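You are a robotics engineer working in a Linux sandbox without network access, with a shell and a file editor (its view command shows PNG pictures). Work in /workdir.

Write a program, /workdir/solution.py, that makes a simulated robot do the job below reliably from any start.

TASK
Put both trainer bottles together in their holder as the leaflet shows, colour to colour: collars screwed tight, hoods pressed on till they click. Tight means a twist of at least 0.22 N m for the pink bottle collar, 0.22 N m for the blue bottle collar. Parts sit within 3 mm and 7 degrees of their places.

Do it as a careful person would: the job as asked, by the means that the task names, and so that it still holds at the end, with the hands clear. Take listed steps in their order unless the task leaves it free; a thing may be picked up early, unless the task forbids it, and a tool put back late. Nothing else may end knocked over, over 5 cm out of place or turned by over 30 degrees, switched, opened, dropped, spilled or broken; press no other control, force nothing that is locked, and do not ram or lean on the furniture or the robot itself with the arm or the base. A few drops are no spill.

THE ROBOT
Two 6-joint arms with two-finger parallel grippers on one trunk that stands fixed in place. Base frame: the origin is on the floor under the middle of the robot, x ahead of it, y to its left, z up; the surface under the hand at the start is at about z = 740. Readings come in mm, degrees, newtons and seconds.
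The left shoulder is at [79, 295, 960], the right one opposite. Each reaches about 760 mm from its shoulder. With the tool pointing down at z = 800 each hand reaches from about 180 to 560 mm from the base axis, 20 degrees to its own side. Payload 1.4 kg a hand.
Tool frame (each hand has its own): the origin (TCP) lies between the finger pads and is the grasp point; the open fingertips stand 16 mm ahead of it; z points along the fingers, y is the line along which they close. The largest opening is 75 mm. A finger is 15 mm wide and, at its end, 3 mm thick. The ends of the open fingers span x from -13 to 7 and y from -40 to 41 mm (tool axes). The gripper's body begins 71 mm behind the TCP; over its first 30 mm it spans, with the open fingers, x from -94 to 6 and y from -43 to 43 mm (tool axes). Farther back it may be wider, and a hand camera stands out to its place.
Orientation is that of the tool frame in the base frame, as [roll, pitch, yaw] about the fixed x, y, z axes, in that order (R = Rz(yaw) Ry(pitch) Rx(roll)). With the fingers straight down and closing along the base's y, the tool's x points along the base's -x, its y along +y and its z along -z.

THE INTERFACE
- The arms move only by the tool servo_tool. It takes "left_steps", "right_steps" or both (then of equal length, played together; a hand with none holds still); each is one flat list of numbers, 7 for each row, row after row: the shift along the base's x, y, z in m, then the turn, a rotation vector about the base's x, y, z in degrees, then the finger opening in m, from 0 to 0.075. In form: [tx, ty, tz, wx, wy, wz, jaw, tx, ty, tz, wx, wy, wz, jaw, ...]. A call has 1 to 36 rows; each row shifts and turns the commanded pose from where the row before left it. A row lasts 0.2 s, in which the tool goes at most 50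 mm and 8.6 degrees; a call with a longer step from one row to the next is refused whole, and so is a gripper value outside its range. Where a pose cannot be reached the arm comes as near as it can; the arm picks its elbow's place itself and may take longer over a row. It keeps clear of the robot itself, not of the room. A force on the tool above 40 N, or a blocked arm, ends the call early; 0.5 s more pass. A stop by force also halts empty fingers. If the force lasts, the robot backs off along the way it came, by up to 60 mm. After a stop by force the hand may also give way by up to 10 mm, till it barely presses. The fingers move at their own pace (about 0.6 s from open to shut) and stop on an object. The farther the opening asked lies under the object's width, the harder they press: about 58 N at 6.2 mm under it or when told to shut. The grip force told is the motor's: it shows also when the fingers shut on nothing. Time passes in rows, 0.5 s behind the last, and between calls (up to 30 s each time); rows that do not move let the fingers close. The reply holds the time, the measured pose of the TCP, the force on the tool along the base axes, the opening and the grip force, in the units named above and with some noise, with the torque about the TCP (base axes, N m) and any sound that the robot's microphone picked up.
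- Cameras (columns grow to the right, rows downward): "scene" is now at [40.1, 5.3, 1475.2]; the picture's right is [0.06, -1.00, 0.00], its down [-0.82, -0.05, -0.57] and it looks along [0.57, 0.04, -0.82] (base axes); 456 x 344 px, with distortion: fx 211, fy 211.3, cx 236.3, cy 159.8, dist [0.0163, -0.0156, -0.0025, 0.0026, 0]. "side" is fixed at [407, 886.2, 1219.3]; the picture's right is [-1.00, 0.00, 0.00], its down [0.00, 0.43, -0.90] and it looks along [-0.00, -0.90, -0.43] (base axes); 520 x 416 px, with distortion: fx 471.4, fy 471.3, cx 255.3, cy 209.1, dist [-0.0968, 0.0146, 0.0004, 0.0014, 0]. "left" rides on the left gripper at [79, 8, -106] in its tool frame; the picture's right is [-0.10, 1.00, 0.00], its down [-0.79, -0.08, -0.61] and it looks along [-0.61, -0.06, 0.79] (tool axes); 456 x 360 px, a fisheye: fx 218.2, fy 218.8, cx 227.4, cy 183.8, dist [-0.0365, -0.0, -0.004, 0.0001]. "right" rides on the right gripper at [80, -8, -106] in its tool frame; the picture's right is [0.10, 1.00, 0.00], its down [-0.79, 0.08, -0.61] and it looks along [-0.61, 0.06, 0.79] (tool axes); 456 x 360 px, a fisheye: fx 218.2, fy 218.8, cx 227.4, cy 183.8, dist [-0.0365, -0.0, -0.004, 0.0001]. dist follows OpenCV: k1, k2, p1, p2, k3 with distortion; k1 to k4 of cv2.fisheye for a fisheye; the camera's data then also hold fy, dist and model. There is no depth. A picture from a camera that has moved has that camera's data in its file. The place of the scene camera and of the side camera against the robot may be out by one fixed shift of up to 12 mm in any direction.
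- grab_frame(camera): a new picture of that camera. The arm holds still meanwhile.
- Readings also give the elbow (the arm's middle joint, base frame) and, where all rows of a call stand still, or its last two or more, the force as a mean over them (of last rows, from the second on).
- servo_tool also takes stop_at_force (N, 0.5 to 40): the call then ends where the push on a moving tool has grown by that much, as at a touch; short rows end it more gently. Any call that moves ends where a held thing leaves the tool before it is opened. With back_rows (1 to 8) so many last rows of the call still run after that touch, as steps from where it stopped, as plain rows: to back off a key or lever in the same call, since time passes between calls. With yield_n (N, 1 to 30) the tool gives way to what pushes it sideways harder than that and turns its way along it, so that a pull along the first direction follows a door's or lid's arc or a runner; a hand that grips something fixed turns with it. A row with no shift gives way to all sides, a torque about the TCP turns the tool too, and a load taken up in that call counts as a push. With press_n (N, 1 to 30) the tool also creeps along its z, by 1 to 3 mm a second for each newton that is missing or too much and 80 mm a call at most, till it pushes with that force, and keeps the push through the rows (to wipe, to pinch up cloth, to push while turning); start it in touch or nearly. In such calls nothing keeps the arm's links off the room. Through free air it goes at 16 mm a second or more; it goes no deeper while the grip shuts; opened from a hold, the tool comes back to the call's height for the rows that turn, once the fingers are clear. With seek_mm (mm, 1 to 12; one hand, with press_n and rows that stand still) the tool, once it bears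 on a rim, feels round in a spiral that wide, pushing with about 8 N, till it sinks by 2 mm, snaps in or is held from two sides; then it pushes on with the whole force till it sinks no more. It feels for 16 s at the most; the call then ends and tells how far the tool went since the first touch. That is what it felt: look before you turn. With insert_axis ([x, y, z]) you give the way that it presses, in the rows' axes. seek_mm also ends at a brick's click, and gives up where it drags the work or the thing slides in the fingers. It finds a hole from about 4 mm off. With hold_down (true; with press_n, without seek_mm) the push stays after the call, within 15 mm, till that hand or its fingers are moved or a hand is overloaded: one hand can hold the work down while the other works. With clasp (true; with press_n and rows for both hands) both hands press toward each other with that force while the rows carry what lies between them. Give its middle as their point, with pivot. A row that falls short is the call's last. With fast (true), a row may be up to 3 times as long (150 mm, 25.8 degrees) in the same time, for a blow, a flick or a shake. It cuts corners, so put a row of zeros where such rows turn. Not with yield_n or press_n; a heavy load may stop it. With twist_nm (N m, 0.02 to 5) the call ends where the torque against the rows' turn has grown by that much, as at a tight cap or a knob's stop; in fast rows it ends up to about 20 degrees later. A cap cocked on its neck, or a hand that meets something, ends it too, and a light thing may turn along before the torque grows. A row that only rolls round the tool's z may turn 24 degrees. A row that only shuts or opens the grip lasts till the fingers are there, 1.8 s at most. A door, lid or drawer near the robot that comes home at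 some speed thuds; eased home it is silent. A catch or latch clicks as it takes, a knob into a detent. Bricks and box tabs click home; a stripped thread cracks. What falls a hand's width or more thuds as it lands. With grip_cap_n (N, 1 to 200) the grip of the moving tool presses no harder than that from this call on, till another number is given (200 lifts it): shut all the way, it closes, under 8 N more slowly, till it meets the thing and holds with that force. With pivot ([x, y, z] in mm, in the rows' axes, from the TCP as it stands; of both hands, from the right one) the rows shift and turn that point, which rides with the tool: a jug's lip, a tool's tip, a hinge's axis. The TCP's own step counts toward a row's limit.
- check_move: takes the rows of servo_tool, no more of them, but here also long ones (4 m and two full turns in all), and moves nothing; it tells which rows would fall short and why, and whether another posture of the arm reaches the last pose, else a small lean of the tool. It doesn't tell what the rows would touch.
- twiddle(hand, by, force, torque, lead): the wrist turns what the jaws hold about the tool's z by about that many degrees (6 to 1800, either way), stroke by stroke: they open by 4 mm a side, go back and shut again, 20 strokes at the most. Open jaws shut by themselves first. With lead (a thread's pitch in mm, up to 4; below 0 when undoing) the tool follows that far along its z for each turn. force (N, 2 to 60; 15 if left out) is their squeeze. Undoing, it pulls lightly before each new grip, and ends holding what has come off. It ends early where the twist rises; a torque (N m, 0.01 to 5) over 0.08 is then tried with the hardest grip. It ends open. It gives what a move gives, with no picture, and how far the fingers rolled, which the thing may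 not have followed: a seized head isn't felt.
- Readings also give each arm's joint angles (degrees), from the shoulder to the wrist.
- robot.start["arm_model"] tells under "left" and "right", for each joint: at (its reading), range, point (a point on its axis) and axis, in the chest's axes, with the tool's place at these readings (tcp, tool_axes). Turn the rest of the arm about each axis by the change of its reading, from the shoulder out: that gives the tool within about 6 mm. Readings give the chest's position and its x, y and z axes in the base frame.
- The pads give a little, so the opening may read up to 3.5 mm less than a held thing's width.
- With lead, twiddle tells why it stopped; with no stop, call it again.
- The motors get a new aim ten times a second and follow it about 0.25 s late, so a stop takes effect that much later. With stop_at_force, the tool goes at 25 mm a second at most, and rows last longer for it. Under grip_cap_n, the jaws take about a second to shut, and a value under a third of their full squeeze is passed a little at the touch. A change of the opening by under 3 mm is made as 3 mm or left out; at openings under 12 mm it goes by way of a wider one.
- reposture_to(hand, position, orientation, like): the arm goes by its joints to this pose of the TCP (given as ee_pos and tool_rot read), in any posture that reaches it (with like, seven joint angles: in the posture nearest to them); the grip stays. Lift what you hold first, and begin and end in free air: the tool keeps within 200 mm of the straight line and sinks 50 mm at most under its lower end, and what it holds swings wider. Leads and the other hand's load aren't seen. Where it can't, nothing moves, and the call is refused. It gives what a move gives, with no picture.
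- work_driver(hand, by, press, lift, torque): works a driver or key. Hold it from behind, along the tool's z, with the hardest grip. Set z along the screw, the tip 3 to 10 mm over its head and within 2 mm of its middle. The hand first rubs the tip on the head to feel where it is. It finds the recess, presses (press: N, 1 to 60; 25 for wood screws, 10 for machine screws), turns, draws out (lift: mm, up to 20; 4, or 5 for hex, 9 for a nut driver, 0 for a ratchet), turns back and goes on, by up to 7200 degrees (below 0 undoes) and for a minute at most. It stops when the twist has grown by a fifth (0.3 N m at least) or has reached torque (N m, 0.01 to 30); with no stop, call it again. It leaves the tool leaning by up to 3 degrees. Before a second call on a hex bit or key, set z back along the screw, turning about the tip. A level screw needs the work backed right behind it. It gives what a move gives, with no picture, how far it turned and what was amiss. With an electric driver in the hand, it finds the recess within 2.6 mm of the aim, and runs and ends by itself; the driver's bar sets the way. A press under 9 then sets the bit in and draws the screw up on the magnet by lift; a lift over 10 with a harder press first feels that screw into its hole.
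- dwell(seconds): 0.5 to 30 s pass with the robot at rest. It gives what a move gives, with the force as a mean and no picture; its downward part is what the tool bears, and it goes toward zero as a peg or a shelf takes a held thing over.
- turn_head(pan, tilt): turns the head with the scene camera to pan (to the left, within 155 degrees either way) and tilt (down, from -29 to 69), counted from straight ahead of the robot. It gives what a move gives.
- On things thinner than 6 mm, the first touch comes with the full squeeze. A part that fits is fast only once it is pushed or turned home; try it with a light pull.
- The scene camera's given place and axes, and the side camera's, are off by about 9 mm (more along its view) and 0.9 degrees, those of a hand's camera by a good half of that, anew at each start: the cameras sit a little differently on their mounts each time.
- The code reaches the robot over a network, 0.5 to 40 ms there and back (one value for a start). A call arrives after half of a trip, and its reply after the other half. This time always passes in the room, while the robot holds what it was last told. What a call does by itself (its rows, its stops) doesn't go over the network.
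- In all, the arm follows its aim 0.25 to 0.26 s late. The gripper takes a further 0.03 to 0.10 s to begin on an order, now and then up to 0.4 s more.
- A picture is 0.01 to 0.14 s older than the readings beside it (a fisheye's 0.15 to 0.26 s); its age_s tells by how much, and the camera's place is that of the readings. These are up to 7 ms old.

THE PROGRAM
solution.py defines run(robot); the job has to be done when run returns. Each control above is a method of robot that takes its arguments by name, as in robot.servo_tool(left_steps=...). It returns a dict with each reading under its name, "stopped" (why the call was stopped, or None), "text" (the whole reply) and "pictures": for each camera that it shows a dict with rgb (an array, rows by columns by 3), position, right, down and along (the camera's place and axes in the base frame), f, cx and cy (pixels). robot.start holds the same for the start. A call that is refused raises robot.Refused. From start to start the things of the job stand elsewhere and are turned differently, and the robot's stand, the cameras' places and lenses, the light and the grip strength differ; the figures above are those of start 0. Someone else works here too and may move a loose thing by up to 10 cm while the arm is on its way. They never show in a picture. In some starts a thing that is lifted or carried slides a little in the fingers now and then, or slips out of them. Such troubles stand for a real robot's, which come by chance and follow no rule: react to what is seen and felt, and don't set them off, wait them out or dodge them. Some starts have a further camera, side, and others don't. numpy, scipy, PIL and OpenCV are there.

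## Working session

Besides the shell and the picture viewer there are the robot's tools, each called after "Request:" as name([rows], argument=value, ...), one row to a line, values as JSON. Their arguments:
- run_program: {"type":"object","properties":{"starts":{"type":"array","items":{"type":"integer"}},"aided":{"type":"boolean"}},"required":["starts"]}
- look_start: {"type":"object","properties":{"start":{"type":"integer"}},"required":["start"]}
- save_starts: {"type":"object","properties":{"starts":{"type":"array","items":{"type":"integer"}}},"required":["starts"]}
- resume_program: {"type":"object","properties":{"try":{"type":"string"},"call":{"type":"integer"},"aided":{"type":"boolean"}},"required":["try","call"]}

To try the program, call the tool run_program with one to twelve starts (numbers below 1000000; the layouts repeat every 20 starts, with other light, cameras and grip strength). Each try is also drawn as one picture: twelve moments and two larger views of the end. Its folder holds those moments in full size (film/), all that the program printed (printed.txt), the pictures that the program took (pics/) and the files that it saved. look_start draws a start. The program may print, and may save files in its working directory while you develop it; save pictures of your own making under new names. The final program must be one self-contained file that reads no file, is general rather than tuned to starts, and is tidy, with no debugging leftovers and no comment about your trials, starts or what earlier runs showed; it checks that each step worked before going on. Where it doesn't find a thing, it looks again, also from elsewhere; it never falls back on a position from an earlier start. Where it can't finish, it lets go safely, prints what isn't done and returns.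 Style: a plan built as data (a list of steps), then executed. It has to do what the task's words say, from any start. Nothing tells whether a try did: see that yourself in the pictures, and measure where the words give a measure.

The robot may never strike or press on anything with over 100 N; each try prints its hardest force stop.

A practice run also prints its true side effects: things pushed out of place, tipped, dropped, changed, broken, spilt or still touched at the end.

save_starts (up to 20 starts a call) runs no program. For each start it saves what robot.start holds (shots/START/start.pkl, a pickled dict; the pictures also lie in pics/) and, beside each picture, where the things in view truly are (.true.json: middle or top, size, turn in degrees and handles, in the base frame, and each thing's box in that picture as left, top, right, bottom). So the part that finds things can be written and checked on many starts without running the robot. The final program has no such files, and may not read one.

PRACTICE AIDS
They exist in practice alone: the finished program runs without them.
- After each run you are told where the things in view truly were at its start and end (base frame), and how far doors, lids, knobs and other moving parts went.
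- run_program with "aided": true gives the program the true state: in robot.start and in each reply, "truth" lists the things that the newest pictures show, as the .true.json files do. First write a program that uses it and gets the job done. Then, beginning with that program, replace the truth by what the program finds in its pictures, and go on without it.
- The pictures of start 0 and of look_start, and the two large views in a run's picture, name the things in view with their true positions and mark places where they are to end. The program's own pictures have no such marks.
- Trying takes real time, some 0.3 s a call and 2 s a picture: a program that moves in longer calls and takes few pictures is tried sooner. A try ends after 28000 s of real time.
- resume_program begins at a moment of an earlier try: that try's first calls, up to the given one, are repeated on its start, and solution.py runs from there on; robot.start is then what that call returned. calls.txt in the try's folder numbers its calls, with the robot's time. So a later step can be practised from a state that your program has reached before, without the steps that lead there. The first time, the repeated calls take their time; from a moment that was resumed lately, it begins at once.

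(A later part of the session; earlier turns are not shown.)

View /workdir/v/all.png

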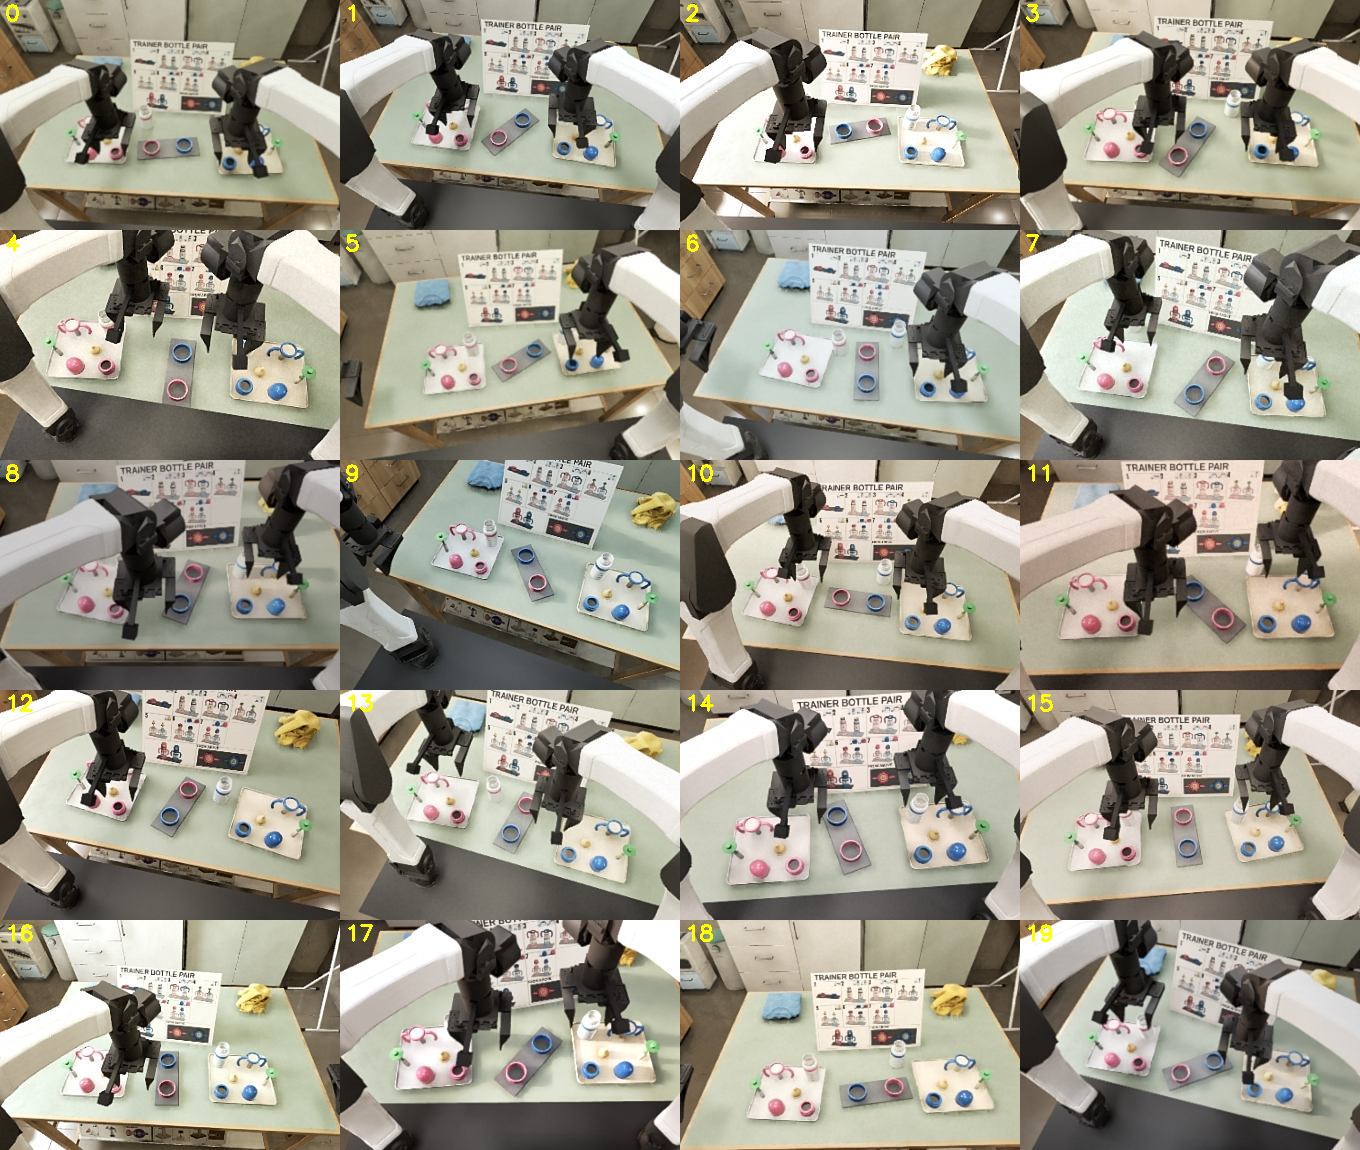

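```bash
cd /workdir; cat > kin.py <<'E'
import numpy as np, pickle
from scipy.spatial.transform import Rotation as Rot
d=pickle.load(open('shots/0/start.pkl','rb'))
def fk(m,q):
    R=np.eye(3);p=np.zeros(3)
    for i in range(7):
        a=np.array(m['axis'][i],float)
        if not a.any(): continue
        a/=np.linalg.norm(a)
        Ri=Rot.from_rotvec(a*np.radians(q[i]-m['at'][i])).as_matrix()
        c=np.array(m['point'][i])
        p=p+R@(c-Ri@c); R=R@Ri
    return R@np.array(m['tool_axes']).T, R@np.array(m['tcp'])+p+np.array([0,0,960.])
if __name__=='__main__':
    np.set_printoptions(precision=2,suppress=True)
    for s in range(20):
        e=pickle.load(open(f'shots/{s}/start.pkl','rb'))
        for h in ('left','right'):
            R,p=fk(d['arm_model'][h],e['arm_model'][h]['at'])
            print(s,h,p-e[h+'_ee_pos'],Rot.from_matrix(R).as_euler('xyz',degrees=True),e[h+'_tool_rot'], end=' | ')
            c=e['pictures'][h]; Rt=Rot.from_euler('xyz',e[h+'_tool_rot'],degrees=True).as_matrix()
            print(Rt.T@(c['position']-e[h+'_ee_pos']),Rt.T@c['along'],c['f'],c['cx'],c['cy'],c['rgb'].shape,c['model'],np.round(c['dist'],3))
E
python3 kin.py
cat > solution.py <<'E'
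import os, time, numpy as np
def run(robot):
    print(os.getcwd(), os.listdir('.'), os.path.exists('/workdir/kin.py'))
    print([a for a in dir(robot) if not a.startswith('_')])
    def show(r):
        print({k:v for k,v in r.items() if k not in('text','pictures','arm_model','truth')}, list(r.get('pictures',{})))
    t=time.time()
    r=robot.servo_tool(left_steps=[0,0,0.02,0,0,0,0.075]*3,right_steps=[0,0,0.02,0,0,0,0.075]*3); print(time.time()-t); show(r); print(r['text']); print(r.get('truth'))
    for i in range(3):
        r=robot.servo_tool(left_steps=[0,0,0,0,0,0,0.075]*3); print(r['time_s'],r['left_ee_pos'],r['left_tool_rot'],r['left_contact_force'])
    for i in range(8):
        r=robot.servo_tool(left_steps=[0.001,0,0,0,0,0,0.075]); print(r['time_s'],r['left_ee_pos'],r['left_tool_rot'],r['left_contact_force'])
    for i in range(8):
        r=robot.servo_tool(left_steps=[-0.001,0,0,0,0,0,0.075]); print(r['time_s'],r['left_ee_pos'],r['left_tool_rot'],r['left_contact_force'])
    for i in range(8):
        r=robot.servo_tool(left_steps=[0,0.001,0,0,0,0,0.075]); print(r['time_s'],r['left_ee_pos'],r['left_tool_rot'],r['left_contact_force'])
    for i in range(8):
        r=robot.servo_tool(left_steps=[0,-0.001,0,0,0,0,0.075]); print(r['time_s'],r['left_ee_pos'],r['left_tool_rot'],r['left_contact_force'])
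    for i in range(8):
        r=robot.servo_tool(left_steps=[0,0,-0.001,0,0,0,0.075]); print(r['time_s'],r['left_ee_pos'],r['left_tool_rot'],r['left_contact_force'])
    t=time.time(); r=robot.grab_frame(camera='left'); print(time.time()-t); show(r); print(r['text'])
    t=time.time(); r=robot.check_move(left_steps=[0.3,-0.1,0,0,0,0,0.075]); print(time.time()-t); show(r); print(r['text'])
    r=robot.servo_tool(left_steps=[0.016,-0.012,-0.001,0,-8,0,0.075]*8); show(r)
    r=robot.servo_tool(left_steps=[0.0,0,0,0,0,0,0.075]*2); show(r)
    r=robot.grab_frame(camera='left')
    r=robot.grab_frame(camera='side')
E
```

```text
0 left [-0.1 -0.4  0.1] [179.75   0.27 179.91] [179.7, 0.3, 179.9] | [  79.75    8.22 -107.38] [-0.61 -0.06  0.79] 218.2 227.4 183.8 (360, 456, 3) fisheye [-0.04 -0.   -0.    0.  ]
0 right [-0.2  0.  -0.1] [-179.88    0.39 -179.68] [-179.9, 0.4, -179.7] | [  79.7    -7.76 -106.35] [-0.61  0.06  0.79] 218.2 227.4 183.8 (360, 456, 3) fisheye [-0.04 -0.   -0.    0.  ]
1 left [0.17 0.13 0.11] [179.68  -0.01 179.81] [179.7, 0.0, 179.8] | [  78.63    7.99 -107.46] [-0.61 -0.06  0.79] 218.2 227.4 183.8 (360, 456, 3) fisheye [-0.04 -0.   -0.    0.  ]
1 right [ 0.08 -0.15  0.05] [ 179.97    0.35 -179.83] [-180.0, 0.3, -179.8] | [  79.37   -7.82 -106.52] [-0.61  0.06  0.79] 218.2 227.4 183.8 (360, 456, 3) fisheye [-0.04 -0.   -0.    0.  ]
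2 left [-0.13 -0.01  0.02] [-179.64   -0.05  179.68] [-179.6, -0.1, 179.7] | [  79.23    7.44 -106.92] [-0.61 -0.06  0.79] 218.2 227.4 183.8 (360, 456, 3) fisheye [-0.04 -0.   -0.    0.  ]
2 right [ 0.17 -0.22 -0.03] [-179.75   -0.44  179.76] [-179.7, -0.4, 179.8] | [  79.32   -8.43 -106.51] [-0.61  0.06  0.79] 218.2 227.4 183.8 (360, 456, 3) fisheye [-0.04 -0.   -0.    0.  ]
3 left [-0.11  0.18 -0.06] [-179.48    0.13  179.79] [-179.5, 0.1, 179.8] | [  79.24    7.39 -107.21] [-0.61 -0.06  0.79] 218.2 227.4 183.8 (360, 456, 3) fisheye [-0.04 -0.   -0.    0.  ]
3 right [-0.01  0.03  0.19] [ 179.53    0.08 -179.68] [179.5, 0.1, -179.7] | [  79.36   -7.95 -106.61] [-0.61  0.06  0.79] 218.2 227.4 183.8 (360, 456, 3) fisheye [-0.04 -0.   -0.    0.  ]
4 left [-0.11 -0.08  0.08] [179.87   0.36 179.78] [179.9, 0.4, 179.8] | [  79.18    8.31 -107.34] [-0.61 -0.06  0.79] 218.2 227.4 183.8 (360, 456, 3) fisheye [-0.04 -0.   -0.    0.  ]
4 right [-0.09  0.08  0.18] [ 179.92    0.28 -179.83] [179.9, 0.3, -179.8] | [  79.57   -7.43 -106.73] [-0.61  0.06  0.79] 218.2 227.4 183.8 (360, 456, 3) fisheye [-0.04 -0.   -0.    0.  ]
5 left [-0.04  0.16  0.04] [ 179.57   -0.2  -179.66] [179.6, -0.2, -179.7] | [  79.74    7.07 -107.38] [-0.61 -0.06  0.79] 218.2 227.4 183.8 (360, 456, 3) fisheye [-0.04 -0.   -0.    0.  ]
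5 right [ 0.12 -0.    0.05] [ 179.71    0.2  -179.86] [179.7, 0.2, -179.8] | [  79.36   -7.86 -106.52] [-0.61  0.06  0.79] 218.2 227.4 183.8 (360, 456, 3) fisheye [-0.04 -0.   -0.    0.  ]
6 left [-0.05  0.05  0.02] [ 179.36   -0.04 -179.55] [179.4, 0.0, -179.6] | [  78.75    7.87 -107.12] [-0.61 -0.06  0.79] 218.2 227.4 183.8 (360, 456, 3) fisheye [-0.04 -0.   -0.    0.  ]
6 right [-0.21  0.13  0.11] [ 179.64    0.05 -179.71] [179.6, 0.0, -179.7] | [  79.64   -7.54 -106.76] [-0.61  0.06  0.79] 218.2 227.4 183.8 (360, 456, 3) fisheye [-0.04 -0.   -0.    0.  ]
7 left [-0.02 -0.15  0.13] [179.86   0.2  179.71] [179.9, 0.2, 179.7] | [  78.76    7.67 -107.86] [-0.61 -0.06  0.79] 218.2 227.4 183.8 (360, 456, 3) fisheye [-0.04 -0.   -0.    0.  ]
7 right [-0.06 -0.07  0.16] [ 179.54   -0.1  -179.66] [179.5, -0.1, -179.6] | [  79.45   -7.81 -106.93] [-0.61  0.06  0.79] 218.2 227.4 183.8 (360, 456, 3) fisheye [-0.04 -0.   -0.    0.  ]
8 left [-0.26  0.16  0.14] [179.59  -0.02 179.75] [179.6, 0.0, 179.8] | [  79.23    8.17 -107.35] [-0.61 -0.06  0.79] 218.2 227.4 183.8 (360, 456, 3) fisheye [-0.04 -0.   -0.    0.  ]
8 right [ 0.2   0.05 -0.01] [ 179.63    0.07 -179.77] [179.6, 0.1, -179.8] | [  79.04   -7.78 -106.4 ] [-0.61  0.06  0.79] 218.2 227.4 183.8 (360, 456, 3) fisheye [-0.04 -0.   -0.    0.  ]
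9 left [ 0.11  0.1  -0.08] [ 179.55   -0.07 -179.57] [179.5, -0.1, -179.5] | [  79.13    8.12 -107.2 ] [-0.61 -0.06  0.79] 218.2 227.4 183.8 (360, 456, 3) fisheye [-0.04 -0.   -0.    0.  ]
9 right [-0.01 -0.07  0.06] [-179.45    0.01  179.63] [-179.5, 0.0, 179.7] | [  79.16   -7.85 -106.74] [-0.61  0.06  0.79] 218.2 227.4 183.8 (360, 456, 3) fisheye [-0.04 -0.   -0.    0.  ]
10 left [-0.01 -0.1   0.16] [-179.38    0.2   179.77] [-179.4, 0.2, 179.8] | [  78.96    7.6  -107.26] [-0.61 -0.06  0.79] 218.2 227.4 183.8 (360, 456, 3) fisheye [-0.04 -0.   -0.    0.  ]
10 right [0.29 0.04 0.21] [ 179.49    0.09 -179.77] [179.5, 0.1, -179.8] | [  79.15   -7.99 -106.81] [-0.61  0.06  0.79] 218.2 227.4 183.8 (360, 456, 3) fisheye [-0.04 -0.   -0.    0.  ]
11 left [0.06 0.08 0.12] [-179.96    0.32  179.72] [180.0, 0.3, 179.7] | [  79.49    8.48 -107.12] [-0.61 -0.06  0.79] 218.2 227.4 183.8 (360, 456, 3) fisheye [-0.04 -0.   -0.    0.  ]
11 right [ 0.04 -0.04 -0.09] [ 179.6     0.25 -179.85] [179.6, 0.2, -179.8] | [  79.66   -7.68 -106.13] [-0.61  0.06  0.79] 218.2 227.4 183.8 (360, 456, 3) fisheye [-0.04 -0.   -0.    0.  ]
12 left [-0.16 -0.09  0.06] [179.78   0.09 179.7 ] [179.8, 0.1, 179.7] | [  80.35    7.15 -107.72] [-0.61 -0.06  0.79] 218.2 227.4 183.8 (360, 456, 3) fisheye [-0.04 -0.   -0.    0.  ]
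12 right [-0.05  0.07  0.07] [-179.65   -0.51  179.64] [-179.7, -0.5, 179.6] | [  79.78   -7.81 -106.47] [-0.61  0.06  0.79] 218.2 227.4 183.8 (360, 456, 3) fisheye [-0.04 -0.   -0.    0.  ]
13 left [ 0.08  0.03 -0.06] [179.74  -0.37 179.57] [179.7, -0.4, 179.6] | [  79.21    8.11 -107.21] [-0.61 -0.06  0.79] 218.2 227.4 183.8 (360, 456, 3) fisheye [-0.04 -0.   -0.    0.  ]
13 right [-0.24 -0.12 -0.18] [ 179.51   -0.06 -179.78] [179.5, -0.1, -179.8] | [  79.92   -7.69 -106.33] [-0.61  0.06  0.79] 218.2 227.4 183.8 (360, 456, 3) fisheye [-0.04 -0.   -0.    0.  ]
14 left [-0.1  -0.12  0.  ] [-179.57    0.04  179.83] [-179.6, 0.0, 179.8] | [  79.83    7.47 -107.05] [-0.61 -0.06  0.79] 218.2 227.4 183.8 (360, 456, 3) fisheye [-0.04 -0.   -0.    0.  ]
14 right [0.34 0.19 0.12] [ 179.53    0.19 -179.69] [179.5, 0.2, -179.7] | [  79.08   -7.85 -106.65] [-0.61  0.06  0.79] 218.2 227.4 183.8 (360, 456, 3) fisheye [-0.04 -0.   -0.    0.  ]
15 left [-0.14  0.14  0.15] [179.89   0.49 179.76] [179.9, 0.5, 179.8] | [  80.29    7.8  -107.39] [-0.61 -0.06  0.79] 218.2 227.4 183.8 (360, 456, 3) fisheye [-0.04 -0.   -0.    0.  ]
15 right [0.08 0.24 0.09] [ 179.62    0.05 -179.75] [179.6, 0.0, -179.7] | [  79.64   -7.44 -106.45] [-0.61  0.06  0.79] 218.2 227.4 183.8 (360, 456, 3) fisheye [-0.04 -0.   -0.    0.  ]
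16 left [ 0.18 -0.21  0.24] [179.66  -0.11 179.72] [179.7, -0.1, 179.7] | [  77.82    7.85 -106.22] [-0.61 -0.06  0.79] 218.2 227.4 183.8 (360, 456, 3) fisheye [-0.04 -0.   -0.    0.  ]
16 right [-0.02 -0.08  0.1 ] [-179.75   -0.47  179.78] [-179.8, -0.5, 179.8] | [  79.21   -7.64 -106.39] [-0.61  0.06  0.79] 218.2 227.4 183.8 (360, 456, 3) fisheye [-0.04 -0.   -0.    0.  ]
17 left [-0.19 -0.14  0.06] [-179.99    0.45  179.79] [180.0, 0.5, 179.8] | [  79.79    7.12 -107.1 ] [-0.61 -0.06  0.79] 218.2 227.4 183.8 (360, 456, 3) fisheye [-0.04 -0.   -0.    0.  ]
17 right [ 0.02  0.26 -0.1 ] [ 179.53    0.14 -179.8 ] [179.5, 0.1, -179.8] | [  79.64   -7.39 -106.41] [-0.61  0.06  0.79] 218.2 227.4 183.8 (360, 456, 3) fisheye [-0.04 -0.   -0.    0.  ]
18 left [-0.15  0.11  0.1 ] [ 179.68   -0.14 -179.78] [179.7, -0.1, -179.8] | [  78.76    7.94 -107.62] [-0.61 -0.06  0.79] 218.2 227.4 183.8 (360, 456, 3) fisheye [-0.04 -0.   -0.    0.  ]
18 right [-0.05  0.06  0.18] [-179.5    -0.1   179.71] [-179.5, -0.1, 179.7] | [  79.45   -7.65 -106.7 ] [-0.61  0.06  0.79] 218.2 227.4 183.8 (360, 456, 3) fisheye [-0.04 -0.   -0.    0.  ]
19 left [-0.11 -0.3   0.18] [179.88   0.51 179.85] [179.9, 0.5, 179.9] | [  79.88    7.15 -107.19] [-0.61 -0.06  0.79] 218.2 227.4 183.8 (360, 456, 3) fisheye [-0.04 -0.   -0.    0.  ]
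19 right [ 0.14 -0.28  0.03] [ 179.86    0.37 -179.72] [179.9, 0.4, -179.7] | [  79.3    -8.1  -106.47] [-0.61  0.06  0.79] 218.2 227.4 183.8 (360, 456, 3) fisheye [-0.04 -0.   -0.    0.  ]
```

Request:
run_program(starts=[1], aided=true)

```text
start 1: the program ran to its end; ended at 37 s after 50 calls; force stops 0; side effects: none; picture: runs/003_start1/film.png
truly, at the start (base frame, mm): twin bottle holder middle [436.0, 78.0, 754.0], turned -42.0 degrees; pink trainer bottle middle [501.0, 273.0, 800.0], turned -92.0 degrees; pink handle ring middle [492.0, 394.0, 777.0], turned -92.0 degrees; vent straw middle [413.0, 439.0, 793.0], turned -92.0 degrees; wide teat middle [427.0, 322.0, 764.0], turned -92.0 degrees; blue trainer bottle middle [511.0, -137.0, 800.0], turned 65.0 degrees; blue handle ring middle [488.0, -270.0, 777.0], turned -94.0 degrees; vent straw middle [406.0, -308.0, 793.0], turned -94.0 degrees; wide teat middle [431.0, -193.0, 764.0], turned -94.0 degrees; pink bottle collar middle [365.0, 274.0, 756.0], turned -92.0 degrees; pink teat hood middle [366.0, 377.0, 766.0], turned -92.0 degrees; blue bottle collar middle [374.0, -139.0, 756.0], turned -94.0 degrees; blue teat hood middle [365.0, -242.0, 766.0], turned -94.0 degrees; cream bottle tray middle [437.0, -222.0, 773.0], turned -94.0 degrees; white bottle tray middle [436.0, 350.0, 773.0], turned -92.0 degrees; trainer bottle leaflet middle [724.0, 23.0, 873.0], turned -89.0 degrees
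truly, at the end (base frame, mm): twin bottle holder middle [436.0, 78.0, 754.0], turned -42.0 degrees; pink trainer bottle middle [501.0, 273.0, 800.0], turned -92.0 degrees; pink handle ring middle [492.0, 394.0, 777.0], turned -92.0 degrees; vent straw middle [413.0, 439.0, 793.0], turned -92.0 degrees; wide teat middle [427.0, 322.0, 764.0], turned -92.0 degrees; blue trainer bottle middle [511.0, -137.0, 800.0], turned 65.0 degrees; blue handle ring middle [488.0, -270.0, 777.0], turned -94.0 degrees; vent straw middle [406.0, -308.0, 793.0], turned -94.0 degrees; wide teat middle [431.0, -193.0, 764.0], turned -94.0 degrees; pink bottle collar middle [365.0, 274.0, 756.0], turned -92.0 degrees; pink teat hood middle [366.0, 377.0, 766.0], turned -92.0 degrees; blue bottle collar middle [374.0, -139.0, 756.0], turned -94.0 degrees; blue teat hood middle [365.0, -242.0, 766.0], turned -94.0 degrees; cream bottle tray middle [437.0, -222.0, 773.0], turned -94.0 degrees; trainer bottle leaflet middle [724.0, 23.0, 873.0], turned -89.0 degrees; white bottle tray middle [436.0, 350.0, 773.0], turned -92.0 degrees
, 0.4]
32.5 [324.6, 225.7, 1014.0] [179.6, -0.2, 179.7] [0.4, -0.2, 0.7]
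33.2 [324.1, 225.6, 1012.3] [179.6, -0.2, 179.7] [2.6, -0.4, -0.3]
33.9 [324.1, 225.6, 1012.3] [179.6, -0.2, 179.7] [2.0, -0.6, 1.3]
1.5501081943511963
{'stopped': None, 'taken': ''} ['left']
taken
0.3178677558898926
{'stopped': None, 'left hand would fall short': 'row 1 (row 1: joint 4 at its end (1 is at the shoulder); short by 258.0 mm and 0.0 degrees; no clear posture reaches the last pose from here)'} []
left hand would fall short: row 1 (row 1: joint 4 at its end (1 is at the shoulder); short by 258.0 mm and 0.0 degrees; no clear posture reaches the last pose from here)
{'stopped': None, 'time_s': 36.1, 'left_ee_pos': [451.6, 128.1, 1003.3], 'left_tool_rot': [-179.9, 63.7, -179.9], 'left_contact_force': [-0.2, 1.2, 0.9], 'left_wrist_torque': [0.02, 0.09, -0.01], 'left_gripper_width': 74.9, 'left_grip_force': 0.1, 'left_joint angles': [33.2, -2.8, 0.0, 122.6, 0.8, 119.3, 16.2], 'left_elbow': [66.0, 296.0, 1224.0], 'right_ee_pos': [319.8, -103.0, 1018.9], 'right_tool_rot': [179.7, 0.8, -179.7], 'right_contact_force': [0.9, -0.2, -0.2], 'right_wrist_torque': [0.02, -0.04, 0.02], 'right_gripper_width': 74.9, 'right_grip_force': 0.2, 'right_joint angles': [33.1, 20.3, 0.0, 71.4, 87.4, 90.2, 32.8], 'right_elbow': [154.2, -239.1, 1208.2], "left joints allow a turn about the tool's z of": [130.0, -100.0], 'chest position': [-0.1, 0.0, 960.1], 'chest axes': [[1.0, 0.0, 0.0], [0.0, 1.0, 0.0], [0.0, 0.0, 1.0]], 'head pan, tilt': [6.9, 60.0]} []
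{'stopped': None, 'time_s': 37.1, 'left_ee_pos': [451.6, 128.1, 1003.0], 'left_tool_rot': [-179.9, 63.6, -180.0], 'left_contact_force': [0.3, 0.4, 1.1], 'left_mean force': [-0.21, 0.57, 0.9], 'left_wrist_torque': [-0.03, 0.02, 0.03], 'left_gripper_width': 74.9, 'left_grip_force': 0.0, 'left_joint angles': [33.2, -2.8, 0.0, 122.6, 0.8, 119.3, 16.2], 'left_elbow': [66.0, 296.0, 1224.0], 'right_ee_pos': [319.8, -103.0, 1018.9], 'right_tool_rot': [179.7, 0.8, -179.7], 'right_contact_force': [-0.7, -0.1, -1.2], 'right_mean force': [-0.37, -0.33, -0.16], 'right_wrist_torque': [0.0, -0.03, -0.02], 'right_gripper_width': 74.9, 'right_grip_force': 0.0, 'right_joint angles': [33.1, 20.3, 0.0, 71.4, 87.4, 90.2, 32.8], 'right_elbow': [154.2, -239.1, 1208.2], "left joints allow a turn about the tool's z of": [130.0, -100.0], 'chest position': [-0.1, 0.0, 960.1], 'chest axes': [[1.0, 0.0, 0.0], [0.0, 1.0, 0.0], [0.0, 0.0, 1.0]], 'head pan, tilt': [6.9, 60.0]} []
```

```bash
cd /workdir; ls -R runs/003_start1 | head -40; cut -c1-900 runs/003_start1/printed.txt | grep -v '^\(left\|right\|chest\|head\)' | head -60; head -5 runs/003_start1/calls.txt
```

```text
runs/003_start1:
calls.txt
film
film.png
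pics
printed.txt
solution.py

runs/003_start1/film:
00_0s.png
01_5s.png
02_5s.png
03_11s.png
04_16s.png
05_21s.png
06_21s.png
07_26s.png
08_31s.png
09_36s.png
10_36s.png
11_37s.png

runs/003_start1/pics:
000_left.json
000_left.png
000_right.json
000_right.png
000_scene.json
000_scene.png
000_side.json
000_side.png
051_left.json
051_left.png
056_left.json
056_left.png
057_side.json
057_side.png
/workdir/runs/003_start1 ['.link', 'solution.py', 'printed.txt', 'pics'] True
['Refused', 'start']
3.820582628250122
{'stopped': None, 'time_s': 1.3, 'left_ee_pos': [324.7, 226.0, 1019.7], 'left_tool_rot': [179.7, 0.2, 179.8], 'left_contact_force': [-2.8, 0.9, -2.0], 'left_wrist_torque': [-0.05, -0.02, 0.01], 'left_gripper_width': 74.9, 'left_grip_force': 0.2, 'left_joint angles': [13.7, 10.5, 0.0, 83.9, 85.4, 90.3, 13.5], 'left_elbow': [125.8, 284.1, 1220.1], 'right_ee_pos': [319.3, -103.3, 1019.0], 'right_tool_rot': [179.7, 0.8, -179.7], 'right_contact_force': [-1.9, -2.7, -1.6], 'right_wrist_torque': [0.0, -0.02, 0.0], 'right_gripper_width': 74.9, 'right_grip_force': 0.0, 'right_joint angles': [33.1, 20.2, 0.0, 71.5, 87.4, 90.2, 32.8], 'right_elbow': [152.8, -239.0, 1208.0], "left joints allow a turn about the tool's z of": [140.0, -110.0], "right joints allow a turn about the tool's z of": [80.0, -10.0], 'chest position': [-0.1, 0.0, 960.1], 'chest axes': [[1.0, 0.0, 0.0], [0.0, 1.0, 0.0], [0.0, 0.
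time_s: 1.3
[{'name': 'twin bottle holder', 'centre': [436.0, 78.0, 754.0], 'size': [250.0, 90.0, 28.0], 'yaw': -42.0, 'tilt': 0, 'foot_top_z': [740.0, 768.0]}, {'name': 'pink trainer bottle', 'centre': [501.0, 273.0, 800.0], 'size': [54.0, 54.0, 112.0], 'yaw': -92.0, 'tilt': 0, 'foot_top_z': [744.0, 856.0]}, {'name': 'pink handle ring', 'centre': [492.0, 394.0, 777.0], 'size': [117.0, 51.0, 63.0], 'yaw': -92.0, 'tilt': 0, 'foot_top_z': [746.0, 809.0]}, {'name': 'vent straw', 'centre': [413.0, 439.0, 793.0], 'size': [41.0, 41.0, 98.0], 'yaw': -92.0, 'tilt': 0, 'foot_top_z': [744.0, 842.0]}, {'name': 'wide teat', 'centre': [427.0, 322.0, 764.0], 'size': [39.0, 39.0, 40.0], 'yaw': -92.0, 'tilt': 0, 'foot_top_z': [744.0, 784.0]}, {'name': 'blue trainer bottle', 'centre': [511.0, -137.0, 800.0], 'size': [54.0, 54.0, 112.0], 'yaw': 65.0, 'tilt': 0, 'foot_top_z': [744.0, 856.0]}, {'name': 'blue handle rin
2.4 [325.1, 225.8, 1020.6] [179.7, 0.2, 179.8] [-2.0, 0.8, -2.1]
3.5 [325.1, 225.8, 1020.6] [179.7, 0.2, 179.8] [-1.9, 0.4, -1.7]
4.7 [325.2, 225.8, 1020.6] [179.7, 0.2, 179.8] [-2.1, 0.1, -0.4]
5.4 [325.8, 225.1, 1020.6] [179.7, 0.2, 179.7] [-3.0, 1.1, -2.9]
6.1 [326.8, 225.7, 1020.5] [179.7, 0.2, 179.8] [-3.3, 0.8, -2.0]
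6.9 [327.6, 225.8, 1019.7] [179.7, 0.1, 179.9] [-2.1, -0.1, -1.2]
7.6 [328.5, 225.7, 1019.7] [179.7, 0.1, 179.9] [-3.5, 0.3, -0.1]
8.3 [330.2, 225.1, 1020.6] [179.7, 0.2, 179.9] [-3.5, 1.4, -1.5]
9.1 [330.3, 225.2, 1020.6] [179.7, 0.2, 179.9] [-2.5, 0.4, -0.9]
9.8 [330.9, 226.1, 1019.8] [179.7, 0.0, -180.0] [-2.6, 0.1, -1.3]
10.5 [332.3, 226.0, 1019.9] [179.7, 0.1, -180.0] [-3.5, 0.0, -0.8]
11.2 [332.3, 226.0, 1020.0] [179.7, 0.1, -180.0] [-1.5, 1.0, -0.8]
12.0 [331.5, 225.8, 1018.8] [179.7, -0.1, 179.9] [3.4, -0.2, 1.9]
12.7 [329.8, 225.4, 1018.8] [179.6, -0.2, 179.9] [2.8, 0.0, 1.0]
13.4 [329.2, 225.7, 1019.3] [179.7, -0.1, 179.8] [3.2, -0.1, 1.1]
14.2 [327.9, 225.7, 1019.0] [179.6, -0.2, 179.8] [3.5, -1.2, 0.7]
14.9 [327.2, 225.7, 1019.4] [179.6, -0.1, 179.8] [2.5, -0.3, 2.0]
15.6 [325.9, 226.0, 1019.1] [179.6, -0.2, 179.8] [1.2, -0.3, 1.2]
16.4 [324.6, 226.1, 1018.9] [179.6, -0.2, 179.7] [2.7, 0.0, 1.8]
17.1 [324.3, 227.3, 1018.8] [179.6, -0.2, 179.9] [1.5, -0.7, 1.0]
17.8 [325.0, 228.2, 1019.1] [179.6, -0.1, -180.0] [0.2, -0.7, -1.1]
18.6 [324.4, 228.8, 1018.8] [179.6, -0.2, -180.0] [2.5, -0.9, 0.8]
19.3 [325.1, 229.5, 1019.1] [179.6, -0.1, -180.0] [-0.4, 0.1, -0.8]
20.0 [325.0, 230.4, 1018.9] [179.6, -0.1, -180.0] [2.2, -1.1, 1.0]
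20.8 [325.1, 231.7, 1019.3] [179.6, -0.1, -180.0] [0.4, -0.9, 0.0]
21.5 [325.1, 232.2, 1018.9] [179.6, -0.1, -180.0] [2.4, -0.5, 0.9]
22.2 [325.2, 233.7, 1019.5] [179.6, -0.1, -180.0] [1.9, -2.0, 0.2]
23.0 [324.3, 233.5, 1018.9] [179.6, -0.1, -180.0] [1.5, -0.2, 0.9]
23.7 [324.4, 232.7, 1018.8] [179.6, -0.1, 179.8] [0.8, -0.1, -0.6]
24.4 [324.2, 230.8, 1019.4] [179.7, 0.0, 179.7] [-0.3, 0.7, 0.1]
25.2 [324.2, 230.4, 1018.9] [179.7, 0.0, 179.7] [0.9, -0.2, 0.6]
25.9 [324.4, 229.6, 1019.2] [179.7, 0.0, 179.6] [-0.7, 1.0, -0.3]
26.6 [324.1, 228.3, 1019.0] [179.7, 0.0, 179.6] [-1.8, 0.9, -1.0]
27.4 [324.4, 226.7, 1019.6] [179.7, 0.1, 179.6] [-2.1, 0.2, -1.0]
28.1 [324.8, 225.8, 1019.6] [179.7, 0.1, 179.6] [-2.8, 0.8, -0.6]
28.8 [324.8, 225.4, 1019.3] [179.7, 0.1, 179.6] [-1.4, -0.3, 0.4]
29.6 [324.6, 226.2, 1018.0] [179.7, 0.0, 179.7] [0.6, 0.0, 1.5]
30.3 [324.1, 226.4, 1016.4] [179.6, -0.2, 179.8] [2.7, 0.2, 1.3]
31.0 [324.5, 225.6, 1015.6] [179.7, -0.1, 179.7] [0.5, 0.9, 0.1]
31.8 [324.0, 226.3, 1014.5] [179.6, -0.2, 179.7] [2.1, 0.3, 0.4]
32.5 [324.6, 225.7, 1014.0] [179.6, -0.2, 179.7] [0.4, -0.2, 0.7]
33.2 [324.1, 225.6, 1012.3] [179.6, -0.2, 179.7] [2.6, -0.4, -0.3]
33.9 [324.1, 225.6, 1012.3] [179.6, -0.2, 179.7] [2.0, -0.6, 1.3]
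1.5501081943511963
{'stopped': None, 'taken': ''} ['left']
taken
0.3178677558898926
{'stopped': None, 'left hand would fall short': 'row 1 (row 1: joint 4 at its end (1 is at the shoulder); short by 258.0 mm and 0.0 degrees; no clear posture reaches the last pose from here)'} []
{'stopped': None, 'time_s': 36.1, 'left_ee_pos': [451.6, 128.1, 1003.3], 'left_tool_rot': [-179.9, 63.7, -179.9], 'left_contact_force': [-0.2, 1.2, 0.9], 'left_wrist_torque': [0.02, 0.09, -0.01], 'left_gripper_width': 74.9, 'left_grip_force': 0.1, 'left_joint angles': [33.2, -2.8, 0.0, 122.6, 0.8, 119.3, 16.2], 'left_elbow': [66.0, 296.0, 1224.0], 'right_ee_pos': [319.8, -103.0, 1018.9], 'right_tool_rot': [179.7, 0.8, -179.7], 'right_contact_force': [0.9, -0.2, -0.2], 'right_wrist_torque': [0.02, -0.04, 0.02], 'right_gripper_width': 74.9, 'right_grip_force': 0.2, 'right_joint angles': [33.1, 20.3, 0.0, 71.4, 87.4, 90.2, 32.8], 'right_elbow': [154.2, -239.1, 1208.2], "left joints allow a turn about the tool's z of": [130.0, -100.0], 'chest position': [-0.1, 0.0, 960.1], 'chest axes': [[1.0, 0.0, 0.0], [0.0, 1.0, 0.0], [0.0, 0.0, 1.0]], 'head pan, tilt': [6.9, 60.0]} []
{'stopped': None, 'time_s': 37.1, 'left_ee_pos': [451.6, 128.1, 1003.0], 'left_tool_rot': [-179.9, 63.6, -180.0], 'left_contact_force': [0.3, 0.4, 1.1], 'left_mean force': [-0.21, 0.57, 0.9], 'left_wrist_torque': [-0.03, 0.02, 0.03], 'left_gripper_width': 74.9, 'left_grip_force': 0.0, 'left_joint angles': [33.2, -2.8, 0.0, 122.6, 0.8, 119.3, 16.2], 'left_elbow': [66.0, 296.0, 1224.0], 'right_ee_pos': [319.8, -103.0, 1018.9], 'right_tool_rot': [179.7, 0.8, -179.7], 'right_contact_force': [-0.7, -0.1, -1.2], 'right_mean force': [-0.37, -0.33, -0.16], 'right_wrist_torque': [0.0, -0.03, -0.02], 'right_gripper_width': 74.9, 'right_grip_force':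 0.0, 'right_joint angles': [33.1, 20.3, 0.0, 71.4, 87.4, 90.2, 32.8], 'right_elbow': [154.2, -239.1, 1208.2], "left joints allow a turn about the tool's z of": [130.0, -100.0], 'chest position': [-0.1, 0.0, 960.1], 'chest axes': [[1.0, 0.0, 0.0], [0.0, 
1 1.3 s servo_tool
2 2.4 s servo_tool
3 3.5 s servo_tool
4 4.7 s servo_tool
5 5.4 s servo_tool
```

```bash
cd /workdir; cat > up.py <<'E'
import sys,cv2,numpy as np
# usage: up.py out scale cols [crop=x0,y0,x1,y1] [rot] files...
out=sys.argv[1]; sc=float(sys.argv[2]); cols=int(sys.argv[3]); crop=None; rot=False; ims=[]
for a in sys.argv[4:]:
    if a.startswith('crop='): crop=[int(x) for x in a[5:].split(',')] if a[5:] else None; continue
    if a=='rot': rot=not rot; continue
    im=cv2.imread(a)
    if crop: im=im[crop[1]:crop[3],crop[0]:crop[2]]
    if rot: im=im[::-1,::-1]
    im=cv2.resize(im,None,fx=sc,fy=sc,interpolation=cv2.INTER_CUBIC)
    cv2.putText(im,a.split('/')[-1][:-4],(3,14),0,0.5,(0,255,255),1)
    ims.append(im)
H=max(i.shape[0] for i in ims);W=max(i.shape[1] for i in ims)
rows=(len(ims)+cols-1)//cols
o=np.zeros((rows*H,cols*W,3),np.uint8)
for k,i in enumerate(ims): o[k//cols*H:k//cols*H+i.shape[0],k%cols*W:k%cols*W+i.shape[1]]=i
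cv2.imwrite(out,o)
E
python3 up.py v/a.png 2.5 1 rot runs/003_start1/pics/056_left.png
```

```text
(no output)
```

View /workdir/v/a.png

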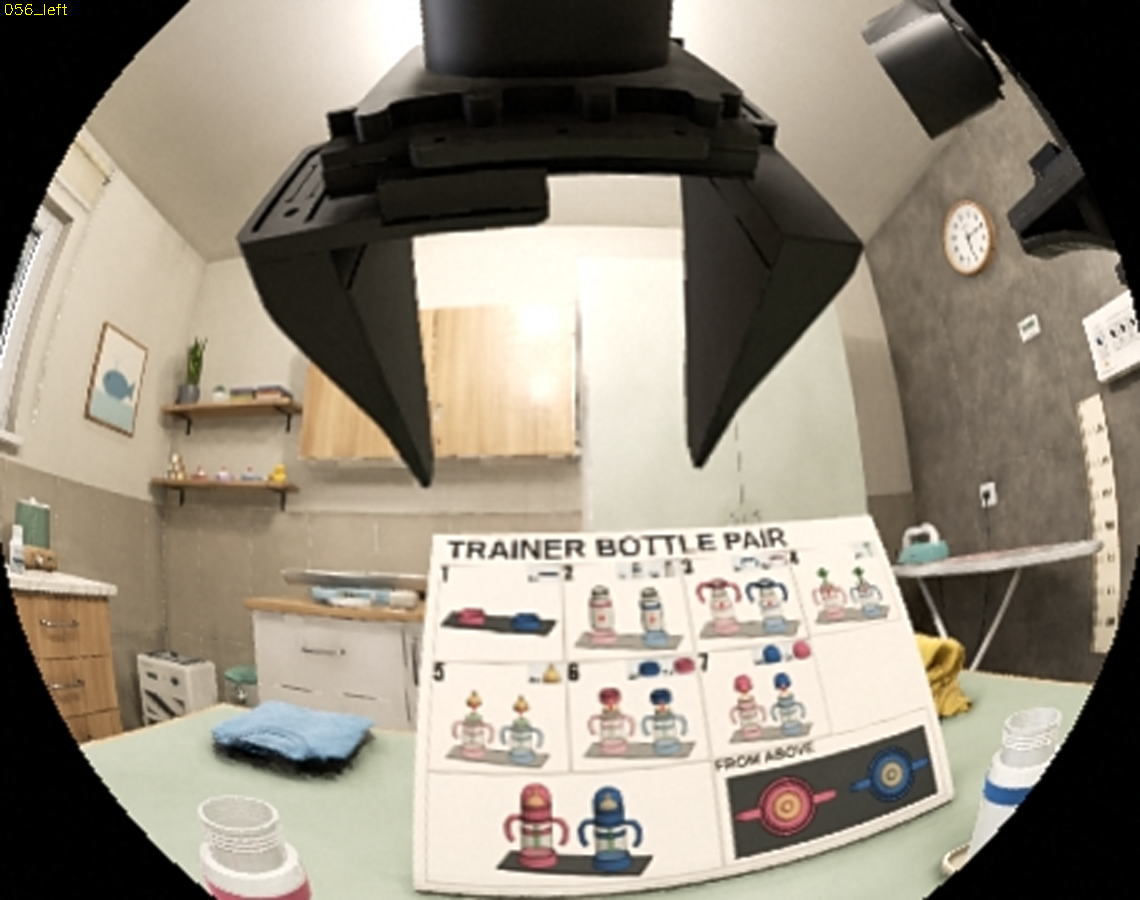

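```bash
cd /workdir; cat > fitk.py <<'E'
import numpy as np, pickle
from scipy.optimize import least_squares
from scipy.spatial.transform import Rotation as Rot
import kin
def rx(a): c,s=np.cos(a),np.sin(a); return np.array([[1,0,0],[0,c,-s],[0,s,c]])
def ry(a): c,s=np.cos(a),np.sin(a); return np.array([[c,0,s],[0,1,0],[-s,0,c]])
def rz(a): c,s=np.cos(a),np.sin(a); return np.array([[c,-s,0],[s,c,0],[0,0,1]])
def fk(P,side,q,sg):
    q=np.radians(q)
    R=rz(-side*q[0]); p=np.array([60,300*side,960.])+R@[P[0],0,0]
    R=R@ry(q[1]); p=p+R@[0,0,P[1]]
    R=R@ry(q[3]); p=p+R@[P[2],0,P[3]]
    R=R@ry(q[4]); p=p+R@[P[4],P[5],P[6]]
    R=R@rx(sg[0]*(q[5]-np.pi/2))@rz(sg[1]*q[6]); p=p+R@[P[7],P[8],P[9]]
    return R,p
rng=np.random.default_rng(0)
for h,side in(('left',1),('right',-1)):
  for sg in ((1,1),(1,-1),(-1,1),(-1,-1)):
    D=[]
    for s in range(20):
        e=pickle.load(open(f'shots/{s}/start.pkl','rb'))
        for k in range(3):
            q=rng.uniform([-60,-20,0,20,-80,10,-110],[60,80,0,160,80,170,110]); D.append((q,*kin.fk(e['arm_model'][h],q)))
    f=lambda P:np.concatenate([np.r_[fk(P,side,q,sg)[1]-p,100*Rot.from_matrix(fk(P,side,q,sg)[0].T@R).as_rotvec()] for q,R,p in D])
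    r=least_squares(f,[20,264,-60,245,0,0,74,44,0,166]); print(h,sg,r.x.round(2),np.std(r.fun).round(2))
E
python3 fitk.py
```

```text
left (1, 1) [  21.82  248.77  -80.36  239.63   23.59   -5.59  281.81    1.09    2.73
 -128.32] 105.78
left (1, -1) [  27.36  271.1   -39.42  257.82   11.59    1.39  256.71    9.1    -3.15
 -129.65] 76.94
left (-1, 1) [ 16.3  275.35 -49.85 245.81  33.7   -0.45  73.15 -27.15   3.77 167.42] 82.07
left (-1, -1) [ 1.9990e+01  2.6401e+02 -5.9980e+01  2.4500e+02 -1.0000e-02  1.0000e-02
  7.4010e+01  4.4010e+01  0.0000e+00  1.6629e+02] 0.04
right (1, 1) [ 2.0020e+01  2.6399e+02 -6.0010e+01  2.4498e+02 -0.0000e+00  0.0000e+00
  7.3990e+01  4.4000e+01  2.0000e-02  1.6631e+02] 0.04
right (1, -1) [ 19.29 261.98 -60.98 250.83  38.51   0.48  70.14 -26.43  -3.48 166.6 ] 80.2
right (-1, 1) [  20.65  238.28  -70.42  242.12    6.77   -4.5   268.89   17.03   -1.25
 -137.6 ] 77.71
right (-1, -1) [  -0.99  258.88  -87.32  263.9    24.2    -5.04  256.05   18.39    7.96
 -125.37] 105.59
```

```bash
mkdir -p /workdir/dev; cd /workdir; cat > dev/base.py <<'E'
import numpy as np, cv2, pickle, os
from scipy.spatial.transform import Rotation as Rot
UP=np.array([0,0,1.])
SIDE={'left':1,'right':-1}
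def rx(a): c,s=np.cos(a),np.sin(a); return np.array([[1,0,0],[0,c,-s],[0,s,c]])
def ry(a): c,s=np.cos(a),np.sin(a); return np.array([[c,0,s],[0,1,0],[-s,0,c]])
def rz(a): c,s=np.cos(a),np.sin(a); return np.array([[c,-s,0],[s,c,0],[0,0,1]])
def expm(v): return cv2.Rodrigues(np.asarray(v,float))[0]
def logm(R): return Rot.from_matrix(R).as_rotvec()
LO=np.radians([-148,-88,2,-88,-88,-118]); HI=np.radians([148,118,175,88,88,118])
TCP=np.array([44,0,166.3])
def joints(hand,q):
    s=SIDE[hand]; return np.radians([-s*q[0],q[1],q[3],q[4],-s*(q[5]-90),-s*q[6]])
def fk(hand,a,links=False):
    R=rz(a[0]); p0=np.array([60,300*SIDE[hand],960.]); p1=p0+R[:,0]*20; ax=[UP,R[:,1],R[:,1],R[:,1]]
    R=R@ry(a[1]); p2=p1+R[:,2]*264
    R=R@ry(a[2]); p3=p2+R@[-60,0,245]
    R=R@ry(a[3]); p4=p3+R[:,2]*74; ax.append(R[:,0])
    R=R@rx(a[4])@rz(a[5]); p=p4+R@TCP; ax.append(R[:,2])
    if links: return R,p,np.array([p0,p1,p2,p3,p4,p4]),np.array(ax)
    return R,p
def ik(hand,R,p):
    w=p-R@TCP-[60,300*SIDE[hand],960.]
    psi=np.arctan2(w[1],w[0]); L=rz(-psi)@R; z=L[:,2]
    phi=np.arctan2(z[0],z[2])%(2*np.pi); wy=-np.arcsin(np.clip(z[1],-1,1))
    M=rx(-wy)@ry(-phi)@L; roll=np.arctan2(M[1,0],M[0,0])
    r=np.hypot(w[0],w[1])-20-74*np.sin(phi); h=w[2]-74*np.cos(phi)
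    l2=np.hypot(60,245); c=(r*r+h*h-264**2-l2**2)/(2*264*l2)
    if abs(c)>1: return None
    e=np.arccos(c); q2=np.arctan2(r,h)-np.arctan2(l2*np.sin(e),264+l2*np.cos(e)); q4=e+np.arctan2(60,245)
    return np.array([psi,q2,q4,phi-q2-q4,wy,roll])
def margin(a):
    if a is None: return -99
    lo=LO.copy(); lo[2]=np.radians(25)
    return np.degrees(min((a-lo).min(),(HI-a).min()))
def tool(yaw,tilt,lean=0):
    return rz(np.radians(yaw))@ry(np.radians(180-tilt))@rx(np.radians(lean))
class Bot:
    def __init__(s,robot):
        s.robot=robot; s.r=robot.start; s.jaw={h:min(75,s.r[h+'_gripper_width']) for h in SIDE}; s.log=[]; s.truth=s.r.get('truth')
        for h in SIDE:
            if s.r[h+'_grip_force']>2: s.jaw[h]=0
            elif s.jaw[h]>74: s.jaw[h]=75
    def upd(s,r):
        s.r={**s.r,**r}; s.last=r
        if r.get('truth'): s.truth=r['truth']
        return r
    def pose(s,h): return Rot.from_euler('xyz',s.r[h+'_tool_rot'],degrees=True).as_matrix(),np.array(s.r[h+'_ee_pos'])
    def q(s,h): return joints(h,s.r[h+'_joint angles'])
    def play(s,h,poses,jaw=None,hold=1,**kw):
        if jaw is not None: s.jaw[h]=jaw
        R,p=s.pose(h); rows=[]
        for R1,p1 in poses:
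            rows.append([*((p1-p)/1000),*np.degrees(logm(R1@R.T)),s.jaw[h]/1000]); R,p=R1,p1
        rows+=[[0]*6+[s.jaw[h]/1000]]*hold
        for i in range(0,len(rows),36):
            r=s.upd(s.robot.servo_tool(**{h+'_steps':[float(x) for row in rows[i:i+36] for x in row]},**kw))
            if r['stopped']: print('STOP',r['stopped']); break
        return r
    def line(s,h,R1,p1,step=25,**kw):
        R,p=s.pose(h); p1=np.array(p1,float); v=logm(R1@R.T)
        n=int(max(np.linalg.norm(p1-p)/step,np.degrees(np.linalg.norm(v))/6))+1
        return s.play(h,[(expm(v*t)@R,p+(p1-p)*t) for t in np.arange(1,n+1)/n],**kw)
    def jmove(s,h,R1,p1,**kw):
        a0=ik(h,*s.pose(h)); a1=ik(h,R1,np.array(p1,float))
        if a0 is None: a0=s.q(h)
        n=int(np.degrees(abs(a1-a0).max())/3)+1
        while True:
            P=[fk(h,a0+(a1-a0)*t) for t in np.arange(0,n+1)/n]
            if all(np.linalg.norm(b[1]-a[1])<40 and np.degrees(np.linalg.norm(logm(b[0]@a[0].T)))<7 for a,b in zip(P,P[1:])): break
            n+=2
        return s.play(h,P[1:],**kw)
    def snap(s,cam,tag=''):
        r=s.robot.grab_frame(camera=cam)
        if r.get('truth'): s.truth=r['truth']
        pic=r['pictures'][cam]
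        s.log.append(dict(cam=cam,tag=tag,pic=pic,r={k:v for k,v in s.r.items() if k not in('pictures','truth','text','arm_model')},truth=s.truth))
        return pic
    def save(s): pickle.dump(s.log,open('log.pkl','wb'))
    def thing(s,name,near=None):
        T=[t for t in s.truth if name in t['name']]
        if near is not None: T.sort(key=lambda t:np.linalg.norm(np.array(t['centre'])[:2]-near[:2]))
        return T[0]
E
cat > solution.py <<'E'
import sys; sys.path.insert(0,'/workdir/dev')
from base import *
def run(robot):
    b=Bot(robot); rng=np.random.default_rng(1)
    park={h:fk(h,np.radians([SIDE[h]*45,0,100,60,0,0])) for h in SIDE}
    for h in SIDE: b.jmove(h,*park[h])
    b.snap('scene')
    for h in SIDE:
        s=SIDE[h]
        for j in (75,50,25,0,75):
            b.play(h,[],jaw=j,hold=4); b.snap(h,'jaw')
        for x,y,z,yaw,tilt in [(350,330,960,0,0),(400,330,920,0,20),(450,300,900,20,35),(450,300,900,-30,35),(480,250,900,0,10),(420,300,900,70,0),(420,300,900,-70,0),(400,300,900,-60,30),(400,300,900,60,30),(300,300,900,0,-10),
                               (400,150,900,-30,20),(450,50,900,-35,35),(500,0,950,-35,45),(500,0,950,0,45),(500,0,950,-70,45),(400,0,900,-30,0),(300,0,900,-40,10),(300,100,900,30,0),(350,100,900,-110,0),(350,400,950,10,30),(520,400,900,10,20),(520,400,900,80,0),(350,330,960,0,0)]:
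            R=tool(yaw*s,tilt); p=np.array([x,y*s+40,z])
            if margin(ik(h,R,p))<3: print('skip',h,x,y,z,yaw,tilt); continue
            b.line(h,R,p) if 0 else b.jmove(h,R,p)
            R1,p1=b.pose(h); print(h,(p1-p).round(1),np.degrees(logm(R1@R.T)).round(1),b.r[h+'_contact_force'],b.r[h+'_wrist_torque'])
            b.snap(h,'cal')
        b.jmove(h,*park[h])
    b.save()
E
python3 -c "
import sys; sys.path.insert(0,'dev')
from base import *
rng=np.random.default_rng(0)
for i in range(5):
    a=np.radians(rng.uniform([-60,0,30,-50,-60,-110],[60,60,150,80,60,110])); print(np.abs(ik('left',*fk('left',a))-a).max())
print(fk('left',np.radians([45,0,100,60,0,0])))
"
```

```text
3.3306690738754696e-16
8.881784197001252e-16
3.3306690738754696e-16
2.220446049250313e-16
3.3306690738754696e-16
(array([[-0.66446302, -0.70710678,  0.24184476],
       [-0.66446302,  0.70710678,  0.24184476],
       [-0.34202014,  0.        , -0.93969262]]), array([280.99756613, 520.99756613, 999.68763857]))
```

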